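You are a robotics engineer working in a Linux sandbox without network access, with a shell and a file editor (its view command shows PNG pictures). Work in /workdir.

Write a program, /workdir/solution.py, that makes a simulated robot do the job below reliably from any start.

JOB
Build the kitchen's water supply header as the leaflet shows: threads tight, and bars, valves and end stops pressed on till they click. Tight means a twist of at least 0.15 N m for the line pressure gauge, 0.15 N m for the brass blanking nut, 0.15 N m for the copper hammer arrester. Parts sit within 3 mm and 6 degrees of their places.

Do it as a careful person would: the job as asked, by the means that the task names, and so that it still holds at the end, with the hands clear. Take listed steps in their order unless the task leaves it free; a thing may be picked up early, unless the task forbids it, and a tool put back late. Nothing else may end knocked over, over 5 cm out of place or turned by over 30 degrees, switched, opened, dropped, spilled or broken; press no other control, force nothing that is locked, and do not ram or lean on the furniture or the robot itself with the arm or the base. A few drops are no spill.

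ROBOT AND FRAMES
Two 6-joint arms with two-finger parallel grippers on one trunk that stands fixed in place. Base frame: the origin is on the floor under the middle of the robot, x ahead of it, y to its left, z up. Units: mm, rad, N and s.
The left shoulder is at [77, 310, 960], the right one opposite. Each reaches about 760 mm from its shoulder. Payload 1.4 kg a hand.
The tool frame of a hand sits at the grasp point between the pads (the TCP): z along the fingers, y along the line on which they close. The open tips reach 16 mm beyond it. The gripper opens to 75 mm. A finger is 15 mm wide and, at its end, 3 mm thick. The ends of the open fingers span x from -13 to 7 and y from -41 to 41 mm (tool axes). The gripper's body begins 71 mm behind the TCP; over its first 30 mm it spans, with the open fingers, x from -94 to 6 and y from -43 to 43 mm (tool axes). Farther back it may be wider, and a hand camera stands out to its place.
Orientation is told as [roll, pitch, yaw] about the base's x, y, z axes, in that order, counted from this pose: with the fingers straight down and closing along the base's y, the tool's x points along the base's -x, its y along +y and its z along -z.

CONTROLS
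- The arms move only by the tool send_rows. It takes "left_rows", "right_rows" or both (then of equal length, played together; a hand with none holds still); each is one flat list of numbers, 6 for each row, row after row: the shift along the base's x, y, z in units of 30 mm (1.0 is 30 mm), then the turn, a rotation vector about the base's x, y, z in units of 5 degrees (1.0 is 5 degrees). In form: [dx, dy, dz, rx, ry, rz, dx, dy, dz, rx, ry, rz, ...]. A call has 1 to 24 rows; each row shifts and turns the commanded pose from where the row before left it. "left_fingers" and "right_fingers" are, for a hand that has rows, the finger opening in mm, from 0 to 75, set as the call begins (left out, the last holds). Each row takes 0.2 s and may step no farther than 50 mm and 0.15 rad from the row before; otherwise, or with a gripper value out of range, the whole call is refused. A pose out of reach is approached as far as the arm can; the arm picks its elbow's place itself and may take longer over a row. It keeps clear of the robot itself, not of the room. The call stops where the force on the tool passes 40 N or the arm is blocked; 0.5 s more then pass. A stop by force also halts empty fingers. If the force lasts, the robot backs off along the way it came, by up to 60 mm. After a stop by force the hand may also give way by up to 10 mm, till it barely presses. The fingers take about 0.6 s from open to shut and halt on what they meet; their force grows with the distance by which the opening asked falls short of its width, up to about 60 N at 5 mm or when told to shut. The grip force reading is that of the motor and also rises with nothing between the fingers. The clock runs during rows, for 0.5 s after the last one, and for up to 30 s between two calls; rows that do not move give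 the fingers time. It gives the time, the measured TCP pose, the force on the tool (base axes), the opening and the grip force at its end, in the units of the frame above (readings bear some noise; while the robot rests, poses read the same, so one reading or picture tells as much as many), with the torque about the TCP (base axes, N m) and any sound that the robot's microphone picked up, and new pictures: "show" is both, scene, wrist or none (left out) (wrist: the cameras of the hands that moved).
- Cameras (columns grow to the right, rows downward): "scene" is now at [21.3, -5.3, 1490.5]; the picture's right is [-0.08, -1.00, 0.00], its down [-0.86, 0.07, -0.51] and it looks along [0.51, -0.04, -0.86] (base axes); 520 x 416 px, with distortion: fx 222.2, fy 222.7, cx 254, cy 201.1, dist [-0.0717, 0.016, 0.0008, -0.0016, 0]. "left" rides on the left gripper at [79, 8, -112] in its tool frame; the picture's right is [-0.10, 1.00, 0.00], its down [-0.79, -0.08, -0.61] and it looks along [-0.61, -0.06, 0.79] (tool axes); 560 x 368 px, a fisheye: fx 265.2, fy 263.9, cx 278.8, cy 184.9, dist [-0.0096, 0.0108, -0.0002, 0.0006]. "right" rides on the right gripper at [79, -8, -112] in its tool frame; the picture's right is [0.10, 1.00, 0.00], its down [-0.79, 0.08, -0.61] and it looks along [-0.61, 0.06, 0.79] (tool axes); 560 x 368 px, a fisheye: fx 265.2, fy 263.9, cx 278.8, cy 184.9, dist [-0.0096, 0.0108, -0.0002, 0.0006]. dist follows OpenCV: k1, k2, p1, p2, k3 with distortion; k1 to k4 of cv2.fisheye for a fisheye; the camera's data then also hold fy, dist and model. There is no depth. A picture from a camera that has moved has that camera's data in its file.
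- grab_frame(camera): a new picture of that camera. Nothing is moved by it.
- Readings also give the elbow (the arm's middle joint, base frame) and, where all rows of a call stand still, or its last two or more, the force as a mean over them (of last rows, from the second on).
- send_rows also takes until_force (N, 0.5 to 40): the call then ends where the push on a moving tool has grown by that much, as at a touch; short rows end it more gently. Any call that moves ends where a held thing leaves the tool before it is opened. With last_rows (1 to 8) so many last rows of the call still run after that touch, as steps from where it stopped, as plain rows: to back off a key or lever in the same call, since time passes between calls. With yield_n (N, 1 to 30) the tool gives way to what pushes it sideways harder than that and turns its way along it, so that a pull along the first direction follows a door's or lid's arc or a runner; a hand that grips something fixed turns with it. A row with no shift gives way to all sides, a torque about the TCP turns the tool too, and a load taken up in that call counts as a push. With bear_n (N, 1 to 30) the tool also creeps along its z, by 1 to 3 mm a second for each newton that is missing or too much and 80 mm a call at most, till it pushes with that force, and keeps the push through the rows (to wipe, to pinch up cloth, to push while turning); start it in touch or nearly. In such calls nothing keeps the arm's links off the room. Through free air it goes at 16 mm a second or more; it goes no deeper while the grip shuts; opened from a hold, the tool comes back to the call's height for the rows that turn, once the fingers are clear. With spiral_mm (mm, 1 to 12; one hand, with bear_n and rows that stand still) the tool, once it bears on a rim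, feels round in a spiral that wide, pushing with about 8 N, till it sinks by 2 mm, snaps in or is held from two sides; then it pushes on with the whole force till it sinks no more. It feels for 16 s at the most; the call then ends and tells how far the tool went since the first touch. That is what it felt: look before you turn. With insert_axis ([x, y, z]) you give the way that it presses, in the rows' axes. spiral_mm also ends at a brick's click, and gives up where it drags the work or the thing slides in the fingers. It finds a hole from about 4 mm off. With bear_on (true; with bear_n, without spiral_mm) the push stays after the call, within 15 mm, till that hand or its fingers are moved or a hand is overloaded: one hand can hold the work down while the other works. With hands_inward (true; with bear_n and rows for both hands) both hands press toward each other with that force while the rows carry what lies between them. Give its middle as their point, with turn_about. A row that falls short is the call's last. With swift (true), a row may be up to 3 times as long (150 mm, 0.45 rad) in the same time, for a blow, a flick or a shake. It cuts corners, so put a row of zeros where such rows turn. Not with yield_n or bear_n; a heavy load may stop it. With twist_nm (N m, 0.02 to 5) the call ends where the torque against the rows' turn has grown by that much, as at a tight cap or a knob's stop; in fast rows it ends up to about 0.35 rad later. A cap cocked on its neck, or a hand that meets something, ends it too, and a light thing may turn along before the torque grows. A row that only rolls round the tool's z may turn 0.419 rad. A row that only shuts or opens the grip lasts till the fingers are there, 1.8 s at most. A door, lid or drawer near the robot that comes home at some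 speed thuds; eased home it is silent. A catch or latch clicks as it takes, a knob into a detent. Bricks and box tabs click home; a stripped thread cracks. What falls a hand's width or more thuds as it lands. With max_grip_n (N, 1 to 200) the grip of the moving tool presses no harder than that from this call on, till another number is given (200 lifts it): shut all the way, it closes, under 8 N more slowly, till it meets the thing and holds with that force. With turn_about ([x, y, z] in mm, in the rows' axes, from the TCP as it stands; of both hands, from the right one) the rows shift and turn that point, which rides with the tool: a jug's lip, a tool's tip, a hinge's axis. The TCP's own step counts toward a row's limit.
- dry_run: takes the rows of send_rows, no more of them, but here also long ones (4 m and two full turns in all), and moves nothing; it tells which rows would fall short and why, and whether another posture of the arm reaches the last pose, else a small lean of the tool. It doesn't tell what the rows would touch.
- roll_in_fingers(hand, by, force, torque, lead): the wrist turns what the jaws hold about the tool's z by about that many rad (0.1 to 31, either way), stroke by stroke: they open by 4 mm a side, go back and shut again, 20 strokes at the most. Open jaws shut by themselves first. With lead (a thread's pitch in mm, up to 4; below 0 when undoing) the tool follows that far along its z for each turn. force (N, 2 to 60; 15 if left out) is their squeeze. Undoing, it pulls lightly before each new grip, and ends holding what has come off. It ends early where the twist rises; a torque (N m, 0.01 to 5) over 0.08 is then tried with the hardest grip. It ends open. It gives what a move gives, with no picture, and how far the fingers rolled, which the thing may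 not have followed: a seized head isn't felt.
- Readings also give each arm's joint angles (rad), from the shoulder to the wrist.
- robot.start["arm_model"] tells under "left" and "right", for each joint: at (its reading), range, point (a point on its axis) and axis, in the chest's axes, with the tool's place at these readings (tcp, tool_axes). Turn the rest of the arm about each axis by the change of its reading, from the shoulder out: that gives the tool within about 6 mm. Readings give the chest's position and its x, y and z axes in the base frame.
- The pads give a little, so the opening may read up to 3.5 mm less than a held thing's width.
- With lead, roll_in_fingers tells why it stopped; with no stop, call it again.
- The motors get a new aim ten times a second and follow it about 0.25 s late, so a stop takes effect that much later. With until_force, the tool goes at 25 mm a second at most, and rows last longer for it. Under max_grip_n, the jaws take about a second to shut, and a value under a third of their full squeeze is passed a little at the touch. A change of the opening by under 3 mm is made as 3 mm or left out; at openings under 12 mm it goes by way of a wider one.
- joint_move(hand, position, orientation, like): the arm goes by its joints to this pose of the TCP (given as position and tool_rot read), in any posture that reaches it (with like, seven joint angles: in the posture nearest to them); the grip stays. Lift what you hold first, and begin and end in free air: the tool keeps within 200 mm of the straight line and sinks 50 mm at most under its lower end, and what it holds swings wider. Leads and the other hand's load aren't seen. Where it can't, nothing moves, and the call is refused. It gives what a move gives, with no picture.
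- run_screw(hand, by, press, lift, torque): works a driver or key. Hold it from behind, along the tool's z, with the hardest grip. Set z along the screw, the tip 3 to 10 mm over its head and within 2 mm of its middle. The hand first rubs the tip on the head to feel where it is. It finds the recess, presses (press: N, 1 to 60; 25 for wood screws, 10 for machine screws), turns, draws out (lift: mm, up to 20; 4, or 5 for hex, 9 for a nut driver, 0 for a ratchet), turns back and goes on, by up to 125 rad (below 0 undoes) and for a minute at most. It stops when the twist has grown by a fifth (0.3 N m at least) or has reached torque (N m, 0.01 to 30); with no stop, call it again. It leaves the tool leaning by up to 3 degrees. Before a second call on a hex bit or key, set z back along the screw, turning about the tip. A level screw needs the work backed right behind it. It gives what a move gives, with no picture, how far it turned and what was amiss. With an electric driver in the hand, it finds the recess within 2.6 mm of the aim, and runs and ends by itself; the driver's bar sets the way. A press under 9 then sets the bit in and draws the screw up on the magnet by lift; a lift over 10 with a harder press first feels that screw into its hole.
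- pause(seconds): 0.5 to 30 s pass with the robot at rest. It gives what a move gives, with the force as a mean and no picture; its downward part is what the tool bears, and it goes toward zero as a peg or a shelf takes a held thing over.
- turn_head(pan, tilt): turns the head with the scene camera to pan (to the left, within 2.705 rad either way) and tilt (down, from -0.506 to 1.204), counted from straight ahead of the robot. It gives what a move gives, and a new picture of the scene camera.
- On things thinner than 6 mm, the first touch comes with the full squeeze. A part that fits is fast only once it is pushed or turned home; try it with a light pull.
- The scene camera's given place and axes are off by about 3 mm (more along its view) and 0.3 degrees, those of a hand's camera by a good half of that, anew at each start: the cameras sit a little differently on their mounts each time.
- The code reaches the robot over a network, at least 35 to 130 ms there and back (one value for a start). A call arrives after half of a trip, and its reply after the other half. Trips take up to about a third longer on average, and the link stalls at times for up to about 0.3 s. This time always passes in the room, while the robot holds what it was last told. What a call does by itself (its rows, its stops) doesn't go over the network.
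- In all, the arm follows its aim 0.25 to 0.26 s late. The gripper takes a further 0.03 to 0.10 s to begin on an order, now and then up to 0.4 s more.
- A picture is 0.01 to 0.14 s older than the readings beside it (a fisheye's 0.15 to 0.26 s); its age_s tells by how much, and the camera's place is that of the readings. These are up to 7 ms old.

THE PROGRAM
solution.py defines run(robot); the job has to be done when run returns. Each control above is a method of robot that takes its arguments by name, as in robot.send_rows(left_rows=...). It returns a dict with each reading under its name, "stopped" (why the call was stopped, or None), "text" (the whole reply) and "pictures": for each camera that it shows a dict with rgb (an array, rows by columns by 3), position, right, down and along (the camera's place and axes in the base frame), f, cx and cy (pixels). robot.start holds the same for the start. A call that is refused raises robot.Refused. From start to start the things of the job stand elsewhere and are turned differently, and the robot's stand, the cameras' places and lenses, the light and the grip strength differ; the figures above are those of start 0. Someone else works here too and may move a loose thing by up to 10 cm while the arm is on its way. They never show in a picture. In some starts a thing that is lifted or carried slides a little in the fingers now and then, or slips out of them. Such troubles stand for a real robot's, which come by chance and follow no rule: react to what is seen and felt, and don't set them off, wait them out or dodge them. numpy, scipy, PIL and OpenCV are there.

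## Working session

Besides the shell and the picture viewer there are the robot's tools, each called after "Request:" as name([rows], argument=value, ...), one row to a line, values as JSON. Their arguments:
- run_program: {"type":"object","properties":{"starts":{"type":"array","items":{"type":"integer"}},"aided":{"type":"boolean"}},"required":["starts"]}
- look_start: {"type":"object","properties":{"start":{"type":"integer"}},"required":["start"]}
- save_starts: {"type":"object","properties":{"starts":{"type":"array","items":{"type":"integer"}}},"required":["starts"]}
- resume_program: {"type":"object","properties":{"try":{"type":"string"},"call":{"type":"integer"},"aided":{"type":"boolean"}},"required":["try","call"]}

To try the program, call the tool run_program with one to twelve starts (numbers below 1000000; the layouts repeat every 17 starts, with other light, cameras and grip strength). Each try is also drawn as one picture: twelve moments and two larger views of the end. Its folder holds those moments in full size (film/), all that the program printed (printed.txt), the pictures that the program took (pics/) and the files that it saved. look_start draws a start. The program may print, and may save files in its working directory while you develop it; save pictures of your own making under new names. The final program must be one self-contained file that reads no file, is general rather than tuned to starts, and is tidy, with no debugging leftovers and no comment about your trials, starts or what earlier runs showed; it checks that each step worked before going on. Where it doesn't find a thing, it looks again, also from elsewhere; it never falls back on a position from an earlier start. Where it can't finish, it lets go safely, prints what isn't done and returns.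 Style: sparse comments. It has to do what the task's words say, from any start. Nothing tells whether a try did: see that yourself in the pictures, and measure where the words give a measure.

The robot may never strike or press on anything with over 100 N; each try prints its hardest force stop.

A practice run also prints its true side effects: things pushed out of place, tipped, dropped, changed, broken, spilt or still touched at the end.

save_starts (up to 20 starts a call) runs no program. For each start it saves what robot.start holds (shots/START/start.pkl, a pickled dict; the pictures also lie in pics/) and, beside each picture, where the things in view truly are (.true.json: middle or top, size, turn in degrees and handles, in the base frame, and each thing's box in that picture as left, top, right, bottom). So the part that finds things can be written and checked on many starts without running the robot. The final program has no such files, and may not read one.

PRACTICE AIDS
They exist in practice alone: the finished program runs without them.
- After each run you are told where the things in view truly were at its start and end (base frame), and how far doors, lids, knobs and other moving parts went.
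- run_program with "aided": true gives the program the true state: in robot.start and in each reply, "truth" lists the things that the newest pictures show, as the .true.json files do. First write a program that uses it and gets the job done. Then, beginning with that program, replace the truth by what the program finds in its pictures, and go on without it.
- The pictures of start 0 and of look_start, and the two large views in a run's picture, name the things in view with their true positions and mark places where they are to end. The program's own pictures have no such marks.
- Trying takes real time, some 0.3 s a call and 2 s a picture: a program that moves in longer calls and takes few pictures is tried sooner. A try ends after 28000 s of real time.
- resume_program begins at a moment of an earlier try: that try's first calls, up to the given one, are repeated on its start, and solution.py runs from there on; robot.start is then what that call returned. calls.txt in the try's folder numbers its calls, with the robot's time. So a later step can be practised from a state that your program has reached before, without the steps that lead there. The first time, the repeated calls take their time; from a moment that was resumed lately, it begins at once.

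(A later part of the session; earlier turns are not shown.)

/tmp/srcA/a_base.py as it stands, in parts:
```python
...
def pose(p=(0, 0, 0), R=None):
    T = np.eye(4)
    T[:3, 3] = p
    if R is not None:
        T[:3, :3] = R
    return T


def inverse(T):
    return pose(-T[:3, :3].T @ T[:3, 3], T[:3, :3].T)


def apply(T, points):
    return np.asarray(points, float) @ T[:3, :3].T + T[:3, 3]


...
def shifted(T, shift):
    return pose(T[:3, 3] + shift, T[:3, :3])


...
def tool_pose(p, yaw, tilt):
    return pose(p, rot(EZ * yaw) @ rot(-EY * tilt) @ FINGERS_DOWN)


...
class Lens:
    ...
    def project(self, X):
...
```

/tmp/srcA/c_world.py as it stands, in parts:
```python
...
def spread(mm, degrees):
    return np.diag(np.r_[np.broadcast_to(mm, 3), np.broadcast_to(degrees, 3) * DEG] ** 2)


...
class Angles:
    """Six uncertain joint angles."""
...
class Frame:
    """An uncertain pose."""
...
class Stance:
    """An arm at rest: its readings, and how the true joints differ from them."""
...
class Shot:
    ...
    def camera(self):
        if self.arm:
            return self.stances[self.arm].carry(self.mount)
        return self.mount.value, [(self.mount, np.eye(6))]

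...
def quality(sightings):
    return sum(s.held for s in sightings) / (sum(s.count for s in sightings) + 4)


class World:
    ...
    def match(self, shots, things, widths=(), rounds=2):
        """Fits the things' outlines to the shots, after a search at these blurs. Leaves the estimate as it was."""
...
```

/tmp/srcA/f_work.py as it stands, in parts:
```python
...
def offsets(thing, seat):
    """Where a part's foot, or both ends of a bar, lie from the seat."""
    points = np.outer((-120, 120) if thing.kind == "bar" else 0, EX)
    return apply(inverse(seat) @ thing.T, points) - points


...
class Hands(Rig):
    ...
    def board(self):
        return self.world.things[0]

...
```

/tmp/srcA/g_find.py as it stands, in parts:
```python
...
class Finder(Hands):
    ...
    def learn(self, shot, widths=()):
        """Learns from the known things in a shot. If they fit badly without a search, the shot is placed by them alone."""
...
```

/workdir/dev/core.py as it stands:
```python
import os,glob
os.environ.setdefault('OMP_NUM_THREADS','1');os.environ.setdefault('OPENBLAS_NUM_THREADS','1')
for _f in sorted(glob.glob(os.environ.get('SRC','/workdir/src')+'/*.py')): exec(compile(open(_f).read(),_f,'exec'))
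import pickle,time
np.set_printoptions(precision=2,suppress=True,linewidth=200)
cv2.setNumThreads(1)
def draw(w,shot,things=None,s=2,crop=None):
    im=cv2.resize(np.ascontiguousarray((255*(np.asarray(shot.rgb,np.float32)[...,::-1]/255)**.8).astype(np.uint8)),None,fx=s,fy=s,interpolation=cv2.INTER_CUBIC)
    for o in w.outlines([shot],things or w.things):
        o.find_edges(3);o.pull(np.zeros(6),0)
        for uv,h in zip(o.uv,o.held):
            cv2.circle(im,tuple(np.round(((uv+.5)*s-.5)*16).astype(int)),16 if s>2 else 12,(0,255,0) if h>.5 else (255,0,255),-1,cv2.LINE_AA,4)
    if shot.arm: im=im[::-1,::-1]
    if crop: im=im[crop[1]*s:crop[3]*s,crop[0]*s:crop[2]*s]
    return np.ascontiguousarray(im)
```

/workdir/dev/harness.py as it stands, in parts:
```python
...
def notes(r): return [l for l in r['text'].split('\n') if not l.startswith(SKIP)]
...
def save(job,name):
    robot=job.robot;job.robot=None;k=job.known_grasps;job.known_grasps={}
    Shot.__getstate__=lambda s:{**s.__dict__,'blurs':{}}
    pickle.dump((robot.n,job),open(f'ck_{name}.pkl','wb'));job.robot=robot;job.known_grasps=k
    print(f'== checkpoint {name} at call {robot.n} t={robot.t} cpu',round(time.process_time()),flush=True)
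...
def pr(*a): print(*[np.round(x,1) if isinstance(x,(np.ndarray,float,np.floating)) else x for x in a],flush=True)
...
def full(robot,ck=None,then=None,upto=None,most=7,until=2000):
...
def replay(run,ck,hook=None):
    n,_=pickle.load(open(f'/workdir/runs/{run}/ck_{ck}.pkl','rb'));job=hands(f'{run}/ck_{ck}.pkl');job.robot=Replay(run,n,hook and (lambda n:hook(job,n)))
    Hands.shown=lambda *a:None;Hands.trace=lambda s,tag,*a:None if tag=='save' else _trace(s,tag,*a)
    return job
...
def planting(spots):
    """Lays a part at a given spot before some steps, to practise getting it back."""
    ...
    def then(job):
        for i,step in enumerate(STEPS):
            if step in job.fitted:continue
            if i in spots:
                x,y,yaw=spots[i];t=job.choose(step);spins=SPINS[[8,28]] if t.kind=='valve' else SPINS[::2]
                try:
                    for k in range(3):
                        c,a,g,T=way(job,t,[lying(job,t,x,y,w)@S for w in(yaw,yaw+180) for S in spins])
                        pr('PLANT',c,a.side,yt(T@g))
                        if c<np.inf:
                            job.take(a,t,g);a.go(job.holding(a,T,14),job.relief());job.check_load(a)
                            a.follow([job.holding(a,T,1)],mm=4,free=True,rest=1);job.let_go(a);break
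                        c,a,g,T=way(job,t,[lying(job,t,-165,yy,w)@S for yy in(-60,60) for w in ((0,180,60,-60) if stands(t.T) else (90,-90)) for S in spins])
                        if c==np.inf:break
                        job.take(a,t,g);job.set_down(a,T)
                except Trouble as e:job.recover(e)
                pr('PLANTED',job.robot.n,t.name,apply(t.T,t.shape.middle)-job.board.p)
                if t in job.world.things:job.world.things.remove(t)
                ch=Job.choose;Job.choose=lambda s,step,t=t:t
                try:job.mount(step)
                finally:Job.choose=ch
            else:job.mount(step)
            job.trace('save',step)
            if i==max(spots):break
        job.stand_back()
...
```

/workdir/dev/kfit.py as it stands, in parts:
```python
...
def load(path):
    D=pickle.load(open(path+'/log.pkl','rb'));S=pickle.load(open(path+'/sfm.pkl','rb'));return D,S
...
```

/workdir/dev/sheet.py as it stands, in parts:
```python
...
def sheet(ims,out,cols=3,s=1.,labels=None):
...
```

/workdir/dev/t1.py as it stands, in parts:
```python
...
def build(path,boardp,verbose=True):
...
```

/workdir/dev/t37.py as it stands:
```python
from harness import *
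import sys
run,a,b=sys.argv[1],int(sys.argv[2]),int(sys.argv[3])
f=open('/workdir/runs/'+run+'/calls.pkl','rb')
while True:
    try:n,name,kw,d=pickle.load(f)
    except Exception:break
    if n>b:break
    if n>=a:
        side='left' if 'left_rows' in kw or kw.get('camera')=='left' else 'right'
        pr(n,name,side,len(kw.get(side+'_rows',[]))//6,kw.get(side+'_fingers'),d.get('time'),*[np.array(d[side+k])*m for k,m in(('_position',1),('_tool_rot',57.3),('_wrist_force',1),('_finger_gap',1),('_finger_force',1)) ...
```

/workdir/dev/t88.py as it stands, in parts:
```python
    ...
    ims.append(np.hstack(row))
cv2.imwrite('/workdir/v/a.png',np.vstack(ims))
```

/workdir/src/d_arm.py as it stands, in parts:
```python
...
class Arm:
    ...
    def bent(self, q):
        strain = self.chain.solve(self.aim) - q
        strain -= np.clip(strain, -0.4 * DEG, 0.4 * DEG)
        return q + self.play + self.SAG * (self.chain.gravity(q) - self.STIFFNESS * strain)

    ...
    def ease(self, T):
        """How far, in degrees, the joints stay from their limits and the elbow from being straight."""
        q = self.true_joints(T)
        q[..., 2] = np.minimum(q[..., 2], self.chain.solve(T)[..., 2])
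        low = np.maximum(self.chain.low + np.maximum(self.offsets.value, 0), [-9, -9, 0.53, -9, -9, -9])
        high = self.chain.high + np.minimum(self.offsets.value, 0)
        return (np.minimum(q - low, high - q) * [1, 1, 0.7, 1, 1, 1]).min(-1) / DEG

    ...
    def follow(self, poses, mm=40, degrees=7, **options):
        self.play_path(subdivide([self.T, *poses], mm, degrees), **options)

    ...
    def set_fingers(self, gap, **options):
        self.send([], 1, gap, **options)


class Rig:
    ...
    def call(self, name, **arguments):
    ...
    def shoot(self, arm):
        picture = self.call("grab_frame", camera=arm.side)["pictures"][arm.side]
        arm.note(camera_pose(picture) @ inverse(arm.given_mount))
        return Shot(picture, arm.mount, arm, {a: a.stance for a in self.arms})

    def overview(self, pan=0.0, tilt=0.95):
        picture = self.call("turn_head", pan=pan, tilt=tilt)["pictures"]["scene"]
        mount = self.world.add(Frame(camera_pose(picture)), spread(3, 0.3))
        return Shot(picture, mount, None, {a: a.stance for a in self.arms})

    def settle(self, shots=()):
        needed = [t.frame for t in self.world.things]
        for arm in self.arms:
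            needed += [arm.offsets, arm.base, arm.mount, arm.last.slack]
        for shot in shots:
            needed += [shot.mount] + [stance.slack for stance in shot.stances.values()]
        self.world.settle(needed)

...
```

```bash
cd /workdir && grep -E 'PLANT|LEG stop|examine|!!|rake|checkpoint' runs/056_start235/log.txt | cut -c1-170 | head -70
```

```text
== checkpoint 13 at call 896 t=1551.9 cpu 2
== checkpoint 14 at call 914 t=1579.9 cpu 4
PLANT inf left (99, -90)
PLANT 8.6 left (9, 50)
PLANTED 941 stop [109.5 199.2  -1.8]
  #945 t=1637.1 examine stop [679.6 235.4 751.5] [-0.2  1.   0. ] 1 66 46 21 False
LEG stop left False 20.0 h [-1.6 -2.8 18.4] from (99, -6, -21) to (-120, -8) [402.6 103.8 751.5] [-0.5 -0.9  0. ]
LEG stop left True 2.0 h [ 0.  0. 13.] from (-119, -31) to (-60, 60) [635.2  83.1 887. ] [0. 0. 1.]
== checkpoint 15 at call 983 t=1706.2 cpu 16
PLANT inf left (90, -90)
PLANT 7.7 left (0, 40)
PLANTED 1009 stop [109.5 215.3  -4.5]
  #1013 t=1759.3 examine stop [674.8 251.4 745.7] [-0.  1. -0.] 1 65 34 15 False
LEG stop left False 22.7 h [-2.7 -2.2 18. ] from (-86, -2, 24) to (30, 0) [407.9  98.8 751.5] [-0.9 -0.5  0. ]
LEG stop left True 1.7 h [ 0.  0. 20.] from (-150, -29) to (-20, 60) [636.8 142.3 886.9] [0. 0. 1.]
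== checkpoint 16 at call 1047 t=1824.3 cpu 29
PLANT inf left (75, -90)
PLANT 11.4 left (-15, 40)
PLANTED 1071 stop [107.6 208.4  -4.2]
  #1076 t=1878.7 examine stop [674.7 252.2 746.1] [0.2 1.  0. ] 1 72 46 21 False
LEG stop left False 41.8 h [-1.8 -3.  14. ] from (-100, -3, 25) to (-30, 0) [408.4  85.7 751.4] [-0.9  0.5  0. ]
LEG stop right True 2.0 h [ 0.  0. 20.] from (149, -14) to (30, 75) [536.8  82.7 886.9] [0. 0. 1.]
== checkpoint 17 at call 1124 t=1958.3 cpu 42
```

```bash
cd /workdir/dev && cat > t91.py <<'EOF'
from harness import *
import contextlib
job=replay('056_start235','15');ims=[]
ti=Finder.take_in
def take_in(s,thing,poses,shots):
    robot=s.robot;s.robot=None;k=s.known_grasps;s.known_grasps={};Shot.__getstate__=lambda s:{**s.__dict__,'blurs':{}}
    pickle.dump((s,thing,poses,shots),open(f'/tmp/ti_{robot.n}.pkl','wb'));s.robot=robot;s.known_grasps=k
    r=ti(s,thing,poses,shots)
    print(robot.n,r,poses[0][:3,3],thing.p,[np.round(x.camera()[0][:3,3]) for x in shots],file=sys.stderr)
    for sh in shots:
        u,v=sh.lens.project(apply(inverse(sh.camera()[0]),apply(thing.T,thing.shape.middle)));u,v=int(559-u),int(367-v)
        im=draw(s.world,sh,s=5);im=cv2.copyMakeBorder(im,300,300,300,300,0);ims.append(im[v*5+120:v*5+480,u*5+100:u*5+500])
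    return r
Finder.take_in=take_in
with contextlib.redirect_stdout(io.StringIO()):
    try:planting({16:(110,215,90),17:(108,208,75)})(job)
    except (AssertionError,EOFError) as e:print(e,file=sys.stderr)
cv2.imwrite('/workdir/v/a.png',np.hstack(ims))
EOF
python3 t91.py; grep -A2 -E 'examine' ../runs/056_start235/log.txt | grep -v LEG | cut -c1-150
```

```text
  #945 t=1637.1 examine stop [679.6 235.4 751.5] [-0.2  1.   0. ] 1 66 46 21 False
  #948 look stop q [68] [679.9 235.3 751.6] [-89.6  -0.8  15.1]
--
  #1013 t=1759.3 examine stop [674.8 251.4 745.7] [-0.  1. -0.] 1 65 34 15 False
  #1015 look stop q [71] [669.9 252.4 751.5] [-87.9  16.9  24.6]
--
  #1076 t=1878.7 examine stop [674.7 252.2 746.1] [0.2 1.  0. ] 1 72 46 21 False
  #1078 look stop q [66] [669.4 252.7 751.7] [-88.8  10.9  -5. ]1013 True [695.65 254.91 752.72] [670.07 252.29 751.47] [array([514., 276., 907.]), array([570., 432., 875.])]
1076 True [691.   248.19 753.01] [669.65 252.54 751.4 ] [array([513., 271., 905.]), array([569., 426., 875.])]
```

View /workdir/v/a.png

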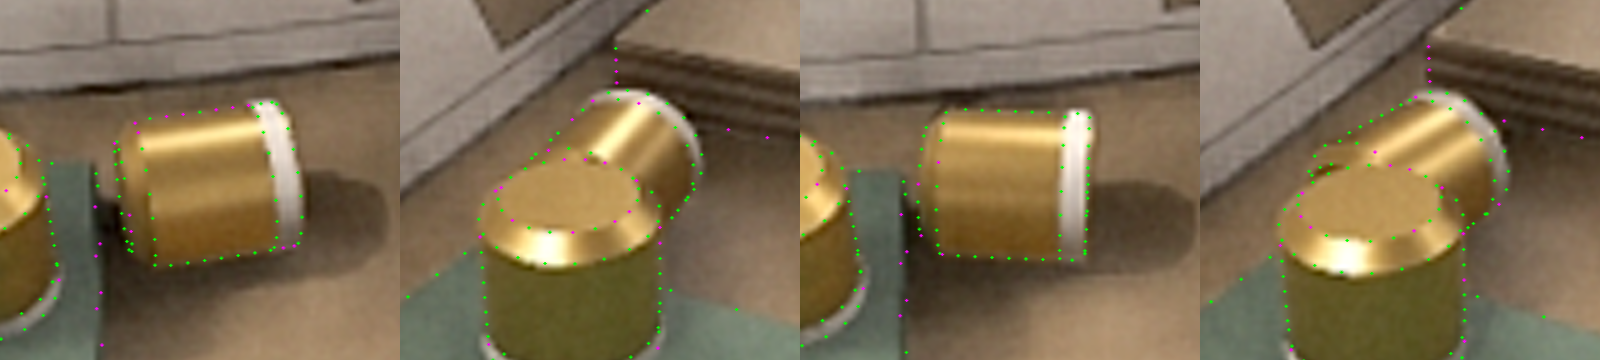

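```bash
cd /workdir && cat > solution.py <<'EOF'
import sys; sys.path.insert(0,'/workdir/dev')
from harness import *
def then(job):
    w=job.world;t=[t for t in job.parts if t not in job.fitted.values()][0]
    w.things.remove(t);t.frame=None
    job.call('pause',seconds=0.5)
    for a in job.arms:
        a.offsets=w.add(Angles(),np.diag((np.array([1,1,1,3,2,3])*DEG)**2))
        a.base=w.add(Frame(pose(a.chain.points[0])),spread([6,5,3],[0.4,0.7,0.3]));a.mount=w.add(Frame(a.given_mount),spread(2.5,0.3))
        a.aim,a.unsure=a.read,5.0;a.last=Stance(a,a.bent(a.q),a.gap,w.add(Angles(),a.SLACK))
    a=job.left;shots=[];a.set_fingers(75)
    for x,y,z,yaw,tilt in ((-170,200,200,-45,20),(-120,120,230,-30,30),(-60,260,200,-55,40),(-60,300,170,-20,25),(-150,300,150,-30,5),(-20,330,160,-40,35)):
        a.follow([tool_pose(job.board.p+[x,y,z],yaw*DEG,tilt*DEG)],rest=1,free=True);shots.append(job.shoot(a));job.learn(shots[-1],(6,3,1.5))
        pr('cal',quality(w.match([shots[-1]],w.things))*100,a.offsets.value/DEG)
    job.settle();job.build()
def run(robot): full(robot,'050_start235/ck_18.pkl',then,most=18,until=2900)
EOF
```

```text
(no output)
```

Request:
resume_program(try="054_start422", call=1109)

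```text
start 422: the program ran to its end; ended at 2014 s after 58 calls; force stops 0; side effects: none; picture: runs/057_start422/film.png
truly, at the start (base frame, mm): red test pipe middle [412.0, -184.0, 787.0], turned -88.0 degrees; red test pipe middle [580.0, -179.0, 787.0], turned -88.0 degrees; blue test pipe middle [468.0, -183.0, 787.0], turned -88.0 degrees; blue test pipe middle [636.0, -177.0, 787.0], turned -88.0 degrees; blue test pipe middle [524.0, -181.0, 787.0], turned -88.0 degrees; red header bar middle [546.0, 444.0, 773.0], turned -2.0 degrees; red push-fit valve middle [369.0, -259.0, 755.0], turned -165.0 degrees; brass end stop middle [377.0, 310.0, 752.0], turned 84.0 degrees; red push-fit valve middle [582.0, -251.0, 779.0], turned 2.0 degrees; brass end stop middle [599.0, 300.0, 763.0], turned -92.0 degrees; blue header bar middle [528.0, -319.0, 773.0], turned 2.0 degrees; blue push-fit valve middle [470.0, -255.0, 779.0], turned 2.0 degrees; brass end stop middle [487.0, 304.0, 763.0], turned -92.0 degrees; blue push-fit valve middle [638.0, -249.0, 779.0], turned 2.0 degrees; brass end stop middle [655.0, 298.0, 763.0], turned -92.0 degrees; blue push-fit valve middle [526.0, -253.0, 779.0], turned 2.0 degrees
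truly, at the end (base frame, mm): red test pipe middle [638.0, 80.0, 868.0], turned -61.0 degrees; red test pipe middle [638.0, 140.0, 868.0], turned -77.0 degrees; blue test pipe middle [538.0, 80.0, 868.0], turned -8.0 degrees; blue test pipe middle [538.0, 140.0, 868.0], turned -86.0 degrees; blue test pipe middle [538.0, 20.0, 868.0], turned -42.0 degrees; red header bar middle [638.0, 61.0, 789.0], turned -90.0 degrees; red push-fit valve middle [632.0, 140.0, 823.0], turned -90.0 degrees; brass end stop middle [538.0, 20.0, 900.0], turned -33.0 degrees; red push-fit valve middle [632.0, 80.0, 823.0], turned -90.0 degrees; brass end stop middle [638.0, 80.0, 900.0], turned -92.0 degrees; blue header bar middle [538.0, 61.0, 789.0], turned -90.0 degrees; blue push-fit valve middle [532.0, 20.0, 823.0], turned -90.0 degrees; brass end stop middle [638.0, 140.0, 900.0], turned -47.0 degrees; blue push-fit valve middle [532.0, 140.0, 823.0], turned -90.0 degrees; brass end stop middle [538.0, 140.0, 900.0], turned 4.0 degrees; blue push-fit valve middle [532.0, 80.0, 823.0], turned -90.0 degrees
DONE 20 of 20 t 2014.0 cpu 15 real 92 MB 261
```

```bash
cd /workdir && grep -vE 'press|lower|bearings' runs/057_start422/log.txt | cut -c1-170 | head -70
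```

```text
cal 66.0 [-0.8 -0.4 -0.2  0.  -0.   3. ]
cal 67.3 [-0.3 -0.4 -0.1  0.  -0.2  3.4]
cal 63.6 [-0.1 -0.5  0.2 -0.  -0.1  3.7]
cal 64.9 [-0.2 -0.1  0.  -0.2 -0.1  3.7]
cal 62.2 [-0.1 -0.1  0.3 -0.5 -0.1  3.7]
cal 63.5 [-0.1  0.   0.4 -0.6 -0.   3.7]
  #1020 t=1937.7 examine stop [695.9 241.3 751.3] [-0.1  1.   0. ] 7 68 50 19 False
LEG stop left False 13.7 h [ 3.2  7.7 13. ] from (8, 40) to (60, 0) [407.5  85.8 751.5] [-0.9  0.5  0. ]
  #1022 look stop q [68] [695.5 241.2 751.2] [   8.2 -122.6 -124.6]
  #1028 look stop q [69] [404.5  89.7 767.1] [ 16.  -92.2 -62.2] inhand [ 4.8  3.8 12.4] (123, -16, 87)
  #1034 look stop q [76] [408.5  84.6 751.5] [ 15.  -94.9 -61.5]
LEG stop right True 2.4 h [ 0.  0. 13.] from (149, -30) to (20, 60) [536.2 142.3 887.2] [0. 0. 1.]
  #1038 look stop q [71] [407.5  85.2 750.8] [ 14.3 -91.9 -62.9]
  #1044 look stop q [55, 54, 51] [536.7 146.3 927.6] [ -0.5   3.5 150.9] inhand [ 1.  -0.2 11. ] (-130, 61)
  #1044 look blue pipe q [73] [534.8 142.5 829.7] [  2.   2. 150.]
  #1049 look stop q [59] [532.4 140.2 891.6] [  1.4   1.4 150.2] inhand [ 0.5 -0.  11. ] (-130, 60)
  #1053  ['heard: snap']
  #1057 look stop q [69] [535.8 142.7 887. ] [  0.1   0.8 150. ]
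  #1057 look blue pipe q [67] [535.6 142.3 829.9] [ -0.1   0.7 150. ]
  #1057 t=2008.2 check stop [ 0.   0.4 -0.2] [  0.1   0.8 150. ]
== checkpoint 19 at call 1057 t=2008.2 cpu 15
```

```bash
cd /workdir && cat > solution.py <<'EOF'
import sys; sys.path.insert(0,'/workdir/dev')
from harness import *
def run(robot): full(robot,'050_start217/ck_06.pkl',planting({7:(106,-300,90),8:(104,-310,75),12:(107,-295,90),13:(108,-280,85)}),most=18,until=2900)
EOF
```

```text
(no output)
```

Request:
resume_program(try="050_start217", call=468)

```text
start 217: the program ran to its end; ended at 1571 s after 418 calls; force stops 0; side effects: none; picture: runs/058_start217/film.png
truly, at the start (base frame, mm): red test pipe middle [369.0, -191.0, 787.0], turned -89.0 degrees; red test pipe middle [537.0, -189.0, 787.0], turned -89.0 degrees; blue test pipe middle [425.0, -190.0, 787.0], turned -89.0 degrees; blue test pipe middle [593.0, -188.0, 787.0], turned -89.0 degrees; blue test pipe middle [481.0, -190.0, 787.0], turned -89.0 degrees; red header bar middle [483.0, 411.0, 773.0], turned 6.0 degrees; red push-fit valve middle [369.0, -263.0, 779.0], turned 1.0 degrees; brass end stop middle [386.0, 259.0, 763.0], turned -84.0 degrees; red push-fit valve middle [537.0, -261.0, 779.0], turned 1.0 degrees; brass end stop middle [554.0, 275.0, 763.0], turned -84.0 degrees; blue header bar middle [481.0, -328.0, 773.0], turned 1.0 degrees; blue push-fit valve middle [425.0, -262.0, 779.0], turned 1.0 degrees; brass end stop middle [442.0, 264.0, 763.0], turned -84.0 degrees; blue push-fit valve middle [593.0, -260.0, 779.0], turned 1.0 degrees; brass end stop middle [609.0, 280.0, 763.0], turned -84.0 degrees; blue push-fit valve middle [481.0, -262.0, 779.0],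 turned 1.0 degrees
truly, at the end (base frame, mm): red test pipe middle [588.0, 80.0, 868.0], turned -62.0 degrees; red test pipe middle [588.0, 139.0, 868.0], turned -150.0 degrees; blue test pipe middle [488.0, 80.0, 868.0], turned -46.0 degrees; blue test pipe middle [588.0, -187.0, 788.0], turned -75.0 degrees; blue test pipe middle [488.0, 19.0, 868.0], turned -28.0 degrees; red header bar middle [588.0, 61.0, 789.0], turned -90.0 degrees; red push-fit valve middle [582.0, 140.0, 823.0], turned -91.0 degrees; brass end stop middle [386.0, 259.0, 763.0], turned -84.0 degrees; red push-fit valve middle [582.0, 80.0, 823.0], turned -91.0 degrees; brass end stop middle [554.0, 275.0, 763.0], turned -84.0 degrees; blue header bar middle [488.0, 61.0, 789.0], turned -90.0 degrees; blue push-fit valve middle [482.0, 20.0, 823.0], turned -91.0 degrees; brass end stop middle [442.0, 264.0, 763.0], turned -84.0 degrees; blue push-fit valve middle [482.0, 140.0, 823.0], turned -91.0 degrees; brass end stop middle [609.0, 280.0, 763.0], turned -84.0 degrees; blue push-fit valve middle [482.0, 80.0, 823.0], turned -90.0 degrees
#768 the blue pipe had to be raked to another spot
#849 something is in the way at the blue pipe
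DONE 14 of 20 t 1571.3 cpu 117 real 685 MB 367
```

```bash
cd /workdir && grep -E 'PLANT|LEG|examine|!!|rake |checkpoint' runs/058_start217/log.txt | cut -c1-170 | head -80
```

```text
PLANT inf left (90, -90, 80)
PLANTED 468 blue valve [-113.4 -312.    20.9]
  #472 t=808.9 examine blue valve [ 426.9 -258.6  749.2] [ 0. -0.  1.] 1 72 91 0 False
LEG blue valve right True 0.4 h [ 0.  0. 40.] from (80, 30) to (-10, 30) [490.1  17.5 793.4] [-0. -0.  1.]
== checkpoint 07 at call 499 t=847.3 cpu 6
PLANT inf left (75, -90, 80)
PLANTED 499 blue valve [  54.6 -310.7   20.7]
  #503 t=854.4 examine blue valve [ 595.  -257.2  748.7] [-0. -0.  1.] 1 77 114 0 False
LEG blue valve right True 1.4 h [ 0.  0. 40.] from (81, 60) to (-10, 60) [490.2 137.5 793.7] [-0. -0.  1.]
== checkpoint 08 at call 533 t=898.2 cpu 12
LEG arrester left True 1.1 h [ 0.  0. 60.] from (31, 50) to (0, 50) [589.5 -42.8 793.2] [ 0. -0.  1.]
== checkpoint 09 at call 676 t=1129.4 cpu 19
LEG red pipe left True 0.3 h [ 0.  0. 52.] from (-47, 40) to (-20, 40) [590.9  77.6 830.1] [0. 0. 1.]
== checkpoint 10 at call 699 t=1166.5 cpu 21
LEG red pipe right True 0.8 h [ 0.  0. 52.] from (90, 60) to (30, 60) [590.3 137.4 830. ] [0. 0. 1.]
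== checkpoint 11 at call 726 t=1207.8 cpu 23
PLANT inf left (90, -90)
PLANT 17.5 right (-90, 8, 20)
PLANTED 753 blue pipe [ 107.8 -294.7   -7.8]
  #757 t=1273.8 examine blue pipe [ 639.9 -283.5  746.8] [ 0.  1. -0.] 1 76 82 0 False
LEG blue pipe left True inf h [0. 0. 7.] from (89, 89, 21) to (0, -180) [490.3  77.5 830. ] [0. 0. 1.]
  #757 t=1273.8 rake blue pipe right 8.0 [ 0. 60.  0.] [ 636.4 -302.5  766.1] [ 0.3 -0.  -1. ] [ 1.  -0.2  0.3]
!! #768 t=1312.5 Lost('the blue pipe had to be raked to another spot')
  #775 t=1323.0 examine blue pipe [ 639.  -218.5  747.2] [ 0.  1. -0.] 1 68 50 0 False
LEG blue pipe right False 28.9 h [-6.3  5.3 61.4] from (90, 7, -18) to (150, 8) [403.9  28.5 746.8] [-0.9  0.5  0. ]
LEG blue pipe right True 8.5 h [-2.2  1.8 70.8] from (150, -15) to (10, 75) [490.3  77.5 830. ] [0. 0. 1.]
== checkpoint 12 at call 809 t=1399.6 cpu 76
PLANT inf left (85, -90)
PLANT 19.5 right (85, 8, -20)
PLANTED 835 blue pipe [ 111.  -279.8   -5.9]
  #840 t=1461.3 examine blue pipe [ 666.7 -194.9  749.8] [-0.1 -1.   0. ] 1 75 81 0 False
LEG blue pipe right True 16.5 h [-4.2 -7.2 68.8] from (86, 22, -19) to (150, -68) [490.2  17.4 829.9] [0. 0. 1.]
!! #849 t=1490.4 Trouble('something is in the way at the blue pipe')
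LEG blue pipe right False 41.1 h [-2.7 -7.5 54.5] from (-93, 2, 27) to (150, 0) [403.9  28.5 746.8] [-0.9  0.5  0. ]
LEG blue pipe right True 9.0 h [-0.5 -2.8 70.8] from (150, -15, -4) to (70, 75) [490.2  17.3 829.9] [0. 0. 1.]
== checkpoint 13 at call 885 t=1566.7 cpu 117
```

```bash
cd /workdir/dev && python3 t37.py 058_start217 841 856 | cut -c1-170; sed -i "s/spins=SPINS\[\[8,28\]\] if t.kind=='valve' else SPINS\[::2\]/spins=SPINS[::2]/" harness.py; cd ..; cat > solution.py <<'EOF'
import sys; sys.path.insert(0,'/workdir/dev')
from harness import *
def run(robot): full(robot,'050_start217/ck_06.pkl',planting({7:(108,-300,90),8:(112,-305,75)}),most=18,until=2900)
EOF
```

```text
841 send_rows right 12 25.4 1481.0 [ 678.1 -263.1  837.6] [-29.8 -21.7  96.2] [ 5.1 -0.4  2.5] 25.4 0.0 ['the right forearm leant on something, up to 8 N']
842 grab_frame right 0 None None 
843 send_rows right 9 None 1483.7 [ 676.2 -266.   784.9] [-27.2 -20.1  96.1] [ 5.2 -0.5  5.5] 25.1 0.1 ['the right forearm leant on something, up to 10 N']
844 send_rows right 1 None 1484.5 [ 650.2 -267.5  772.8] [-21.  -21.   93.9] [2.5 0.  0.4] 25.4 0.1 []
845 send_rows right 1 None 1485.3 [ 649.2 -265.3  765.3] [-20.  -20.8  93.2] [-7.8 -1.4  2.6] 25.4 0.5 []
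846 send_rows right 1 None 1486.1 [ 649.8 -265.3  767.3] [-20.5 -20.8  93.5] [11.7 -0.8 -0.5] 25.4 0.1 []
847 send_rows right 1 None 1486.9 [ 651.5 -264.9  768.3] [-20.8 -20.8  93.7] [-6.1 -0.8  0.5] 25.4 0.0 []
848 send_rows right 1 None 1487.8 [ 652.9 -264.9  767.2] [-21.2 -20.7  93.8] [-8.2 -1.1  0.5] 25.4 0.2 []
849 send_rows right 10 None 1490.4 [ 648.  -264.9  842.2] [-19.8 -20.7  93.5] [-2.6 -0.6 -0.3] 25.4 0.0 []
850 send_rows right 24 25.4 1504.3 [ 636.6 -238.9  822.3] [ 26.8  -8.2 -71.4] [-2.2 -0.5  0.6] 25.4 0.1 []
851 send_rows right 9 25.4 1506.7 [ 653.8 -245.2  801.1] [ 29.9   0.  -94.1] [ 0.  -0.6  0.2] 25.4 0.0 []
852 grab_frame right 0 None None 
853 send_rows right 7 None 1509.1 [ 642.4 -248.   768.3] [ 29.4   0.9 -84.6] [-1.5  0.7  1.8] 25.4 0.1 []
854 send_rows right 1 None 1509.9 [ 643.1 -248.9  768.3] [ 29.2   0.6 -84.6] [-6.9 -0.4  1.7] 25.4 0.0 []
855 send_rows right 1 None 1510.7 [ 644.1 -247.7  769.7] [ 29.3   0.8 -84.2] [-3.1  1.2  0.9] 25.4 0.0 []
856 send_rows right 1 0.0 1511.7 [ 644.5 -247.3  769.8] [ 29.4   0.8 -84.2] [-3.2 -0.5  2.2] 13.8 59.7 []
```

Request:
resume_program(try="050_start217", call=468)

```text
start 217: the program ran to its end; ended at 1203 s after 182 calls; force stops 0; side effects: none; picture: runs/059_start217/film.png
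truly, at the start (base frame, mm): red test pipe middle [369.0, -191.0, 787.0], turned -89.0 degrees; red test pipe middle [537.0, -189.0, 787.0], turned -89.0 degrees; blue test pipe middle [425.0, -190.0, 787.0], turned -89.0 degrees; blue test pipe middle [593.0, -188.0, 787.0], turned -89.0 degrees; blue test pipe middle [481.0, -190.0, 787.0], turned -89.0 degrees; red header bar middle [483.0, 411.0, 773.0], turned 6.0 degrees; red push-fit valve middle [369.0, -263.0, 779.0], turned 1.0 degrees; brass end stop middle [386.0, 259.0, 763.0], turned -84.0 degrees; red push-fit valve middle [537.0, -261.0, 779.0], turned 1.0 degrees; brass end stop middle [554.0, 275.0, 763.0], turned -84.0 degrees; blue header bar middle [481.0, -328.0, 773.0], turned 1.0 degrees; blue push-fit valve middle [425.0, -262.0, 779.0], turned 1.0 degrees; brass end stop middle [442.0, 264.0, 763.0], turned -84.0 degrees; blue push-fit valve middle [593.0, -260.0, 779.0], turned 1.0 degrees; brass end stop middle [609.0, 280.0, 763.0], turned -84.0 degrees; blue push-fit valve middle [481.0, -262.0, 779.0], turned 1.0 degrees
truly, at the end (base frame, mm): red test pipe middle [369.0, -191.0, 787.0], turned -89.0 degrees; red test pipe middle [537.0, -189.0, 787.0], turned -89.0 degrees; blue test pipe middle [425.0, -190.0, 787.0], turned -89.0 degrees; blue test pipe middle [593.0, -188.0, 787.0], turned -89.0 degrees; blue test pipe middle [481.0, -190.0, 787.0], turned -89.0 degrees; red header bar middle [588.0, 61.0, 789.0], turned -90.0 degrees; red push-fit valve middle [582.0, 140.0, 823.0], turned -91.0 degrees; brass end stop middle [386.0, 259.0, 763.0], turned -84.0 degrees; red push-fit valve middle [582.0, 80.0, 824.0], turned -90.0 degrees; brass end stop middle [554.0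, 275.0, 763.0], turned -84.0 degrees; blue header bar middle [488.0, 61.0, 789.0], turned -90.0 degrees; blue push-fit valve middle [482.0, 20.0, 823.0], turned -89.0 degrees; brass end stop middle [442.0, 264.0, 763.0], turned -84.0 degrees; blue push-fit valve middle [482.0, 140.0, 823.0], turned -89.0 degrees; brass end stop middle [609.0, 280.0, 763.0], turned -84.0 degrees; blue push-fit valve middle [482.0, 80.0, 823.0], turned -90.0 degrees
#489 the right arm can't reach [313. -27. 743.]
#594 the blue valve sits badly in the fingers
#596 the right arm can't reach [ 323. -146.  673.]
#597 the right arm can't reach [ 324. -145.  674.]
#598 the right arm can't reach [ 324. -145.  674.]
#605 the blue valve isn't where it was
DONE 9 of 20 t 1203.2 cpu 89 real 331 MB 305
```

```bash
cd /workdir && grep -E 'PLANT|LEG|examine|!!|rake |checkpoint' runs/059_start217/log.txt | cut -c1-170 | head -50
```

```text
PLANT inf left (90, -90)
PLANT inf left (90, 90)
!! #489 t=850.5 Trouble("the right arm can't reach [313. -27. 743.]")
PLANTED 497 blue valve [-190.1  112.6   -5.7]
  #503 t=878.8 examine blue valve [321.  165.2 751.2] [ 1.  0. -0.] 1 65 87 0 False
LEG blue valve left False 11.2 h [-1.2 -3.3 55.6] from (0, 0, -4) to (-150, 0) [375.5 -58.2 752.2] [-0.9 -0.5  0. ]
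LEG blue valve left False 6.1 h [ 0.   0.  53.6] from (-150, -22, -6) to (-90, 68) [350.4 -72.7 739.2] [0. 0. 1.]
LEG blue valve left True 0.3 h [ 0.  0. 40.] from (-12, 25) to (-40, 25) [490.1  17.4 793.4] [-0. -0.  1.]
== checkpoint 07 at call 553 t=978.6 cpu 45
PLANT inf left (75, -90)
PLANT 5.5 right (-105, 0, 20)
PLANTED 581 blue valve [ 113.  -305.3    2.6]
  #585 t=1052.2 examine blue valve [ 638.1 -282.2  751.9] [-0.1  1.  -0. ] 1 68 57 0 False
LEG blue valve right False 23.0 h [-8.2  1.8 29. ] from (3, 49) to (120, -40) [375.5 -58.3 752.2] [-0.9 -0.5  0. ]
!! #594 t=1083.9 Trouble('the blue valve sits badly in the fingers')
!! #596 t=1086.3 Trouble("the right arm can't reach [ 323. -146.  673.]")
!! #597 t=1087.4 Trouble("the right arm can't reach [ 324. -145.  674.]")
!! #598 t=1088.5 Trouble("the right arm can't reach [ 324. -145.  674.]")
LEG blue valve left True 0.5 h [ 0.  0. 46.] from (-150, -22) to (-10, 68) [490.3 137.4 793.7] [-0. -0.  1.]
!! #605 t=1104.2 Lost("the blue valve isn't where it was")
  #611 t=1119.1 examine blue valve [371.3 -51.6 768.1] [-0.8 -0.5  0.2] 1 33 8 0 False
  #617 t=1133.5 examine blue valve [312.1 -58.  751.7] [ 0.9  0.5 -0. ] 4 64 83 0 False
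LEG blue valve left False 6.0 h [-1.2 -2.1 56.8] from (-151, -22, -8) to (-90, 68) [350.4  47.2 739.2] [0. 0. 1.]
LEG blue valve left True 0.2 h [ 0.  0. 40.] from (-2, 15) to (-30, 15) [490.3 137.3 793.7] [-0. -0.  1.]
== checkpoint 08 at call 649 t=1199.1 cpu 89
```

```bash
cd /workdir/dev && cat > t92.py <<'EOF'
from harness import *
from sheet import sheet
f=open('/workdir/runs/058_start217/calls.pkl','rb');ims=[];names=[]
while True:
    n,name,kw,d=pickle.load(f)
    if n>853:break
    if n>=833:
        if name=='grab_frame':
            p=d['pictures'][kw['camera']];ims.append(np.ascontiguousarray(cv2.imdecode(p['png'],1)[::-1,::-1,::-1]));names.append(str(n))
        elif n<846:pr(n,len(kw.get('right_rows',[]))//6,np.array(d['right_position']),np.array(d['right_joint angles'])*57.3,np.array(d['right_elbow']),np.array(d['right_wrist_force']),np.array(d['right_ft_torque']),notes(d))
sheet(ims,'/workdir/v/a.png',2,1.3,names)
EOF
python3 t92.py; grep -c "leant" ../runs/*/log.txt | grep -v ':0'; grep -h "leant" ../runs/05*/log.txt ../runs/04*/log.txt | cut -c1-150 | head -20
```

```text
833 5 [ 643.6 -262.5  769.5] [  6.7  63.2   0.   60.   32.8  85.8 -77.9] [ 314.  -270.1 1079.1] [ 9.4  0.6 -0.9] [ 0.   0.2 -0. ] []
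834 1 [ 649.1 -261.6  772.2] [  6.7  63.1   0.   60.   31.4  85.8 -77.8] [ 314.  -270.1 1079.1] [-0.5  0.7 -1.1] [ 0.  -0.2 -0. ] []
835 8 [ 649.3 -262.8  835.6] [  6.7  58.4   0.   54.2  42.   86.  -77.9] [ 303.1 -272.  1097.9] [-10.6  -1.1  -0.5] [-0.  -0.1 -0. ] []
836 15 [ 621.8 -226.1  863.7] [ 7.4 58.3  0.  45.7 49.1 91.6  7.2] [ 302.1 -267.9 1099.1] [-3.3  0.1 -0.2] [-0. -0.  0.] []
838 2 [ 621.  -225.3  879.4] [ 7.5 58.1  0.  42.6 52.3 91.7  7.3] [ 302.  -268.1 1100.2] [-3.9 -1.1 -0.9] [-0.  -0.1  0.1] []
839 10 [ 610.6 -277.1  860.5] [ -4.2  48.7   0.   67.9  34.8  57.2 -45.8] [ 277.8 -315.9 1133.9] [-0.7  0.3  0.5] [-0.   0.1 -0. ] []
841 12 [ 678.1 -263.1  837.6] [  1.7  60.9   0.   51.2  37.7  69.  -83. ] [ 311. -293. 1088.] [ 5.1 -0.4  2.5] [ 0.  -0.3  0. ] ['the right forearm leant on something, up to 8 N']
843 9 [ 676.2 -266.   784.9] [  1.7  66.8   0.   50.6  35.2  70.1 -84.5] [ 322.9 -292.1 1064. ] [ 5.2 -0.5  5.5] [ 0.   0.2 -0. ] ['the right forearm leant on something, up to 10 N']
844 1 [ 650.2 -267.5  772.8] [  1.5  66.    0.   52.6  39.8  69.6 -84.5] [ 321.  -293.1 1067.1] [2.5 0.  0.4] [-0.  -0.2  0. ] []
845 1 [ 649.2 -265.3  765.3] [  1.8  67.4   0.   51.4  40.4  70.  -84. ] [ 324.2 -291.1 1061.9] [-7.8 -1.4  2.6] [ 0.1 -0.   0. ] []
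../runs/027_start94/log.txt:23
../runs/036_start154/log.txt:5
../runs/058_start217/log.txt:2
  #841  ['the right forearm leant on something, up to 8 N']
  #843  ['the right forearm leant on something, up to 10 N']
```

View /workdir/v/a.png

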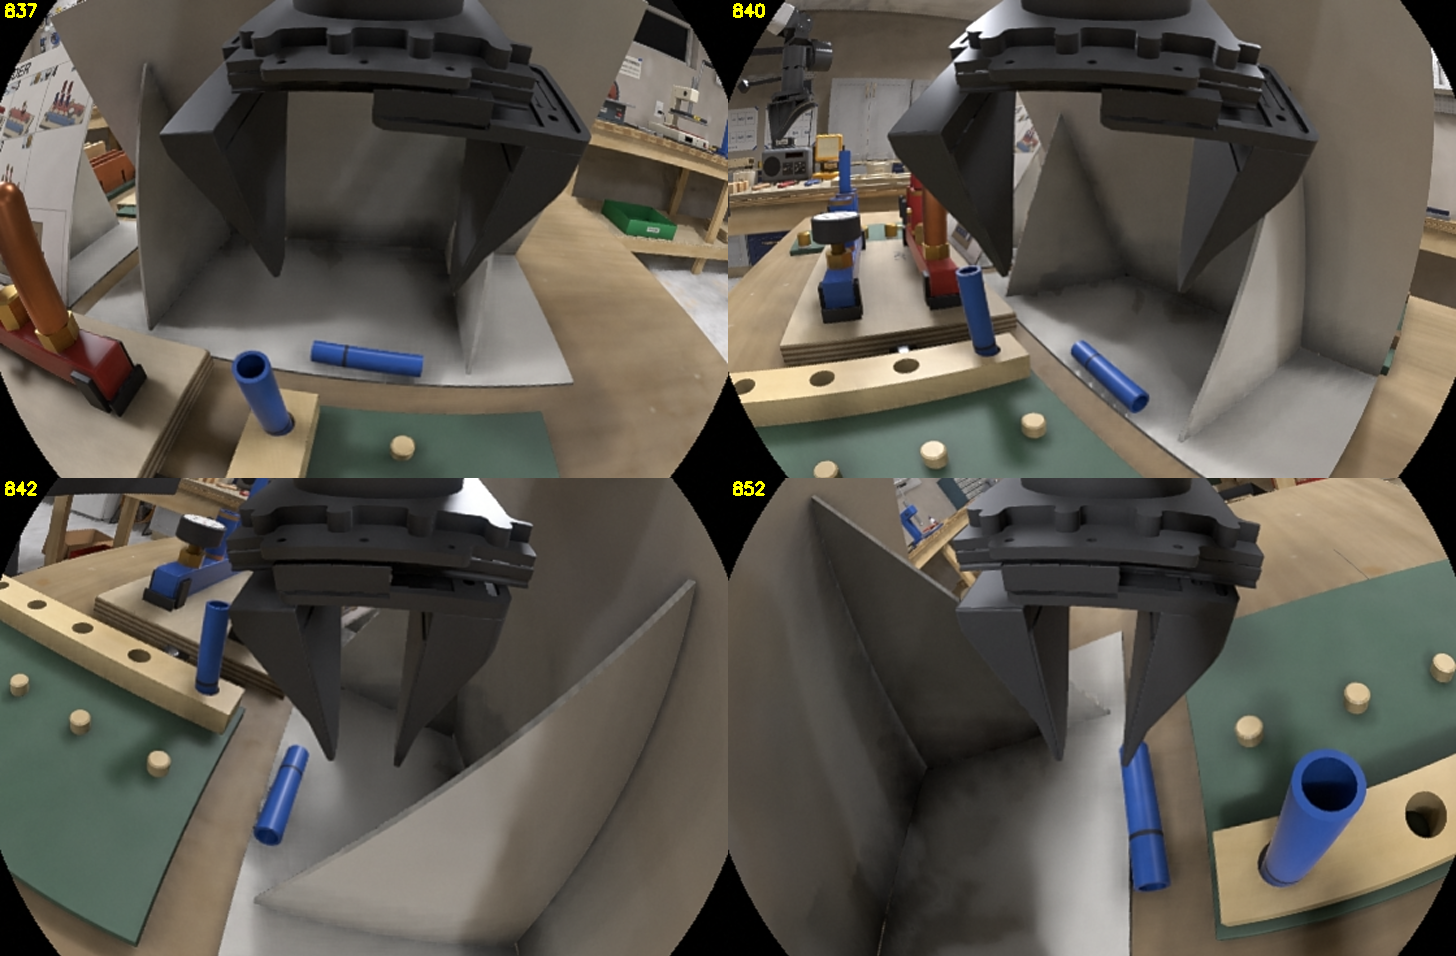

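```bash
cd /workdir/dev && cat > t93.py <<'EOF'
from harness import *
import glob
rows=[]
for path in sorted(glob.glob('/workdir/runs/*/calls.pkl')):
    f=open(path,'rb');k=0
    while True:
        try:n,name,kw,d=pickle.load(f)
        except Exception:break
        for side in('left','right'):
            if side+'_rows' in kw and side+'_joint angles' in d:
                hit='leant' in d['text'];q=np.array(d[side+'_joint angles'])*57.3
                rows.append([side=='left',hit,*q])
                if hit and k<4:k+=1;pr(path[14:-10],n,side,np.array(d[side+'_position']),q,np.array(d[side+'_wrist_force']),notes(d))
R=np.array(rows,float);np.save('/tmp/joints.npy',R);print(len(R))
near=(abs(R[:,7]-69.5)<8)&(abs(R[:,8]+84)<12)&(abs(R[:,6]-40)<15)
print(near.sum(),R[near,1].sum());print(np.round(R[near][::max(1,near.sum()//14)]))
EOF
python3 t93.py; sed -n 146,208p ../src/a_base.py
```

```text
036_start154 947 left [366.6  48.6 765.3] [22.1 48.5  0.  98.1 38.8 61.5 83.5] [0.  1.2 0.9] ['the left forearm leant on something, up to 6 N']
036_start154 948 left [364.8  49.5 763.2] [22.1 48.9  0.  98.  39.2 61.5 83.5] [0.5 2.  1.8] ['the left forearm leant on something, up to 5 N']
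036_start154 949 left [364.1  49.8 761.5] [22.1 49.2  0.  98.1 39.1 61.5 83.5] [-0.2  2.   2.9] ['the left forearm leant on something, up to 6 N']
036_start154 950 left [361.7  50.5 760.3] [22.1 49.1  0.  98.6 38.8 61.5 83.5] [1.5 1.4 1.7] ['the left forearm leant on something, up to 5 N']
058_start217 841 right [ 678.1 -263.1  837.6] [  1.7  60.9   0.   51.2  37.7  69.  -83. ] [ 5.1 -0.4  2.5] ['the right forearm leant on something, up to 8 N']
058_start217 843 right [ 676.2 -266.   784.9] [  1.7  66.8   0.   50.6  35.2  70.1 -84.5] [ 5.2 -0.5  5.5] ['the right forearm leant on something, up to 10 N']
48934
163 2.0
[[  0.   0. -11.  51.   0.  73.  54.  66. -74.]
 [  1.   0.   5.  23.   0. 128.  25.  75. -81.]
 [  0.   0.  -4.  28.   0. 113.  35.  65. -87.]
 [  1.   0.  40.  41.   0. 101.  39.  76. -79.]
 [  0.   0. -13.  45.   0.  79.  52.  62. -92.]
 [  1.   0. -10.  23.   0. 121.  30.  68. -74.]
 [  1.   0.  -2.  30.   0. 116.  27.  65. -78.]
 [  0.   0. -12.  46.   0.  81.  49.  70. -87.]
 [  0.   0. -11.  46.   0.  81.  48.  67. -90.]
 [  0.   0.  39.  47.   0.  82.  48.  69. -77.]
 [  0.   0.  37.  43.   0.  88.  45.  70. -82.]
 [  1.   0.   8.  25.   0. 125.  28.  69. -81.]
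 [  1.   0.   3.  27.   0. 112.  39.  65. -75.]
 [  1.   0.  -4.  23.   0. 119.  31.  63. -73.]
 [  0.   0.   4.  23.   0. 108.  47.  72. -77.]]


def camera_pose(picture):
    axes = np.array([picture["right"], picture["down"], picture["along"]], float).T
    return pose(picture["position"], nearest_rotation(axes))


class Chain:
    """Kinematics of one arm: a swivel, three parallel hinges, the wrist's yaw and its roll."""

    JOINTS = [0, 1, 3, 4, 5, 6]
    SQUARE = np.array([0, 90, 90, 0, 90, 0]) * DEG
    LINK_WEIGHTS = np.array([11.8, 9.8, 3.9, 3.9, 6.9])

    def __init__(self, start, side):
        model = start["arm_model"][side]
        chest = np.array(start["chest position"], float)
        self.zero = self.start_q = np.array(model["at"])[self.JOINTS]
        self.low, self.high = np.array(model["range"])[self.JOINTS].T
        self.points = np.array(model["point"])[self.JOINTS] + chest
        self.axes = unit(np.array(model["axis"])[self.JOINTS])
        self.tool = self.start_tool = pose(model["tcp"] + chest, nearest_rotation(np.array(model["tool_axes"]).T))
        tool, J, p = self.forward(self.SQUARE)
        p[:, 1], p[5, 0] = p[0, 1], p[3, 0]
        self.zero, self.points, self.axes = self.SQUARE, p, np.round(J[3:].T)
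        self.tool = pose([tool[0, 3], p[0, 1], tool[2, 3]], FINGERS_DOWN)

    def forward(self, q):
        """The tool's pose, its slopes against the joints and the joints' places, for one set of angles or many."""
        angles, K = (q - self.zero)[..., None, None], cross(np.eye(3), self.axes[:, None])
        M = np.zeros(q.shape + (4, 4)) + np.eye(4)
        M[..., :3, :3] += np.sin(angles) * K + (1 - np.cos(angles)) * (K @ K)
        M[..., :3, 3] = self.points - (M[..., :3, :3] @ self.points[..., None])[..., 0]
        for i in range(1, 6):
            M[..., i, :, :] = M[..., i - 1, :, :] @ M[..., i, :, :]
        points = (M[..., :3, :3] @ self.points[..., None])[..., 0] + M[..., :3, 3]
        axes = (M[..., :3, :3] @ self.axes[..., None])[..., 0]
        T = M[..., 5, :, :] @ self.tool
        return T, np.swapaxes(np.concatenate([cross(axes, T[..., None, :3, 3] - points), axes], -1), -1, -2), points

    def gravity(self, q):
        T, J, p = self.forward(q)
        centres = np.vstack([(p[1:4] + p[2:5]) / 2, p[5], apply(T, [-35, 0, -95])])
        moments = cross(centres[None] - p[:, None], -EZ) * self.LINK_WEIGHTS[None, :, None] / 1000
        return np.triu(np.einsum("ijk,ki->ij", moments, J[3:]), -1).sum(1)

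    def solve(self, T):
        """Joint angles for one tool pose or many; the elbow is straight where a pose is too far off."""
        p = self.points
        R = T[..., :3, :3] @ FINGERS_DOWN
        wrist = T[..., :3, 3] + R @ ([p[3, 0], p[3, 1], p[4, 2]] - self.tool[:3, 3]) - p[0]
        swivel = np.arctan2(wrist[..., 1], wrist[..., 0])
        c, s = np.cos(swivel)[..., None], np.sin(swivel)[..., None]
        ahead, aside = c * R[..., 0, :] + s * R[..., 1, :], c * R[..., 1, :] - s * R[..., 0, :]
        pitch = np.arctan2(ahead[..., 2], R[..., 2, 2])
        shoulder, upper, fore, neck = (p[i, 0] - p[j, 0] - 1j * (p[i, 2] - p[j, 2]) for i, j in ((1, 0), (2, 1), (3, 2), (4, 3)))
        span = norm(wrist[..., :2], axis=-1) - 1j * wrist[..., 2] - shoulder - 1j * neck.imag * np.exp(1j * pitch)
        elbow = np.arccos(np.clip((abs(span) ** 2 - abs(upper) ** 2 - abs(fore) ** 2) / (2 * abs(upper * fore)), -1, 1))
        second = elbow - np.angle(fore / upper)
        first = np.angle(span / (upper + fore * np.exp(1j * second)))
        turns = [swivel, first, second, wrap(pitch - first - second),
                 -np.arcsin(np.clip(aside[..., 2], -1, 1)), np.arctan2(aside[..., 0], aside[..., 1])]
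        return self.SQUARE + np.stack(turns, -1) * self.axes.sum(1)
```

```bash
cd /workdir && grep -E ' 148[0-5]\.' runs/058_start217/calls.txt; head -3 runs/058_start217/calls.txt; cat > solution.py <<'EOF'
import sys; sys.path.insert(0,'/workdir/dev')
from harness import *
def then(job):
    r=job.call('pause',seconds=0.5);print(r['text'])
    cv2.imwrite('my_scene.png',job.overview(-0.35,0.8).rgb[...,::-1])
    a=job.left
    for i,(p,yaw,tilt) in enumerate((((520,20,1060),-60,100),((640,-40,1060),-75,105))):
        T=tool_pose(p,yaw*DEG,tilt*DEG);pr(a.ease(T))
        a.follow([shifted(a.T,EZ*40),T] if i==0 else [T],rest=2);cv2.imwrite(f'my_left{i}.png',job.shoot(a).rgb[::-1,::-1,::-1])
def run(robot): full(robot,'058_start217/ck_12.pkl',then,most=18,until=2900)
EOF
```

```text
841 1481.0 s send_rows
842 1481.1 s grab_frame
843 1483.7 s send_rows
844 1484.5 s send_rows
845 1485.3 s send_rows
1 1.2 s send_rows
2 2.2 s send_rows
3 3.4 s turn_head
```

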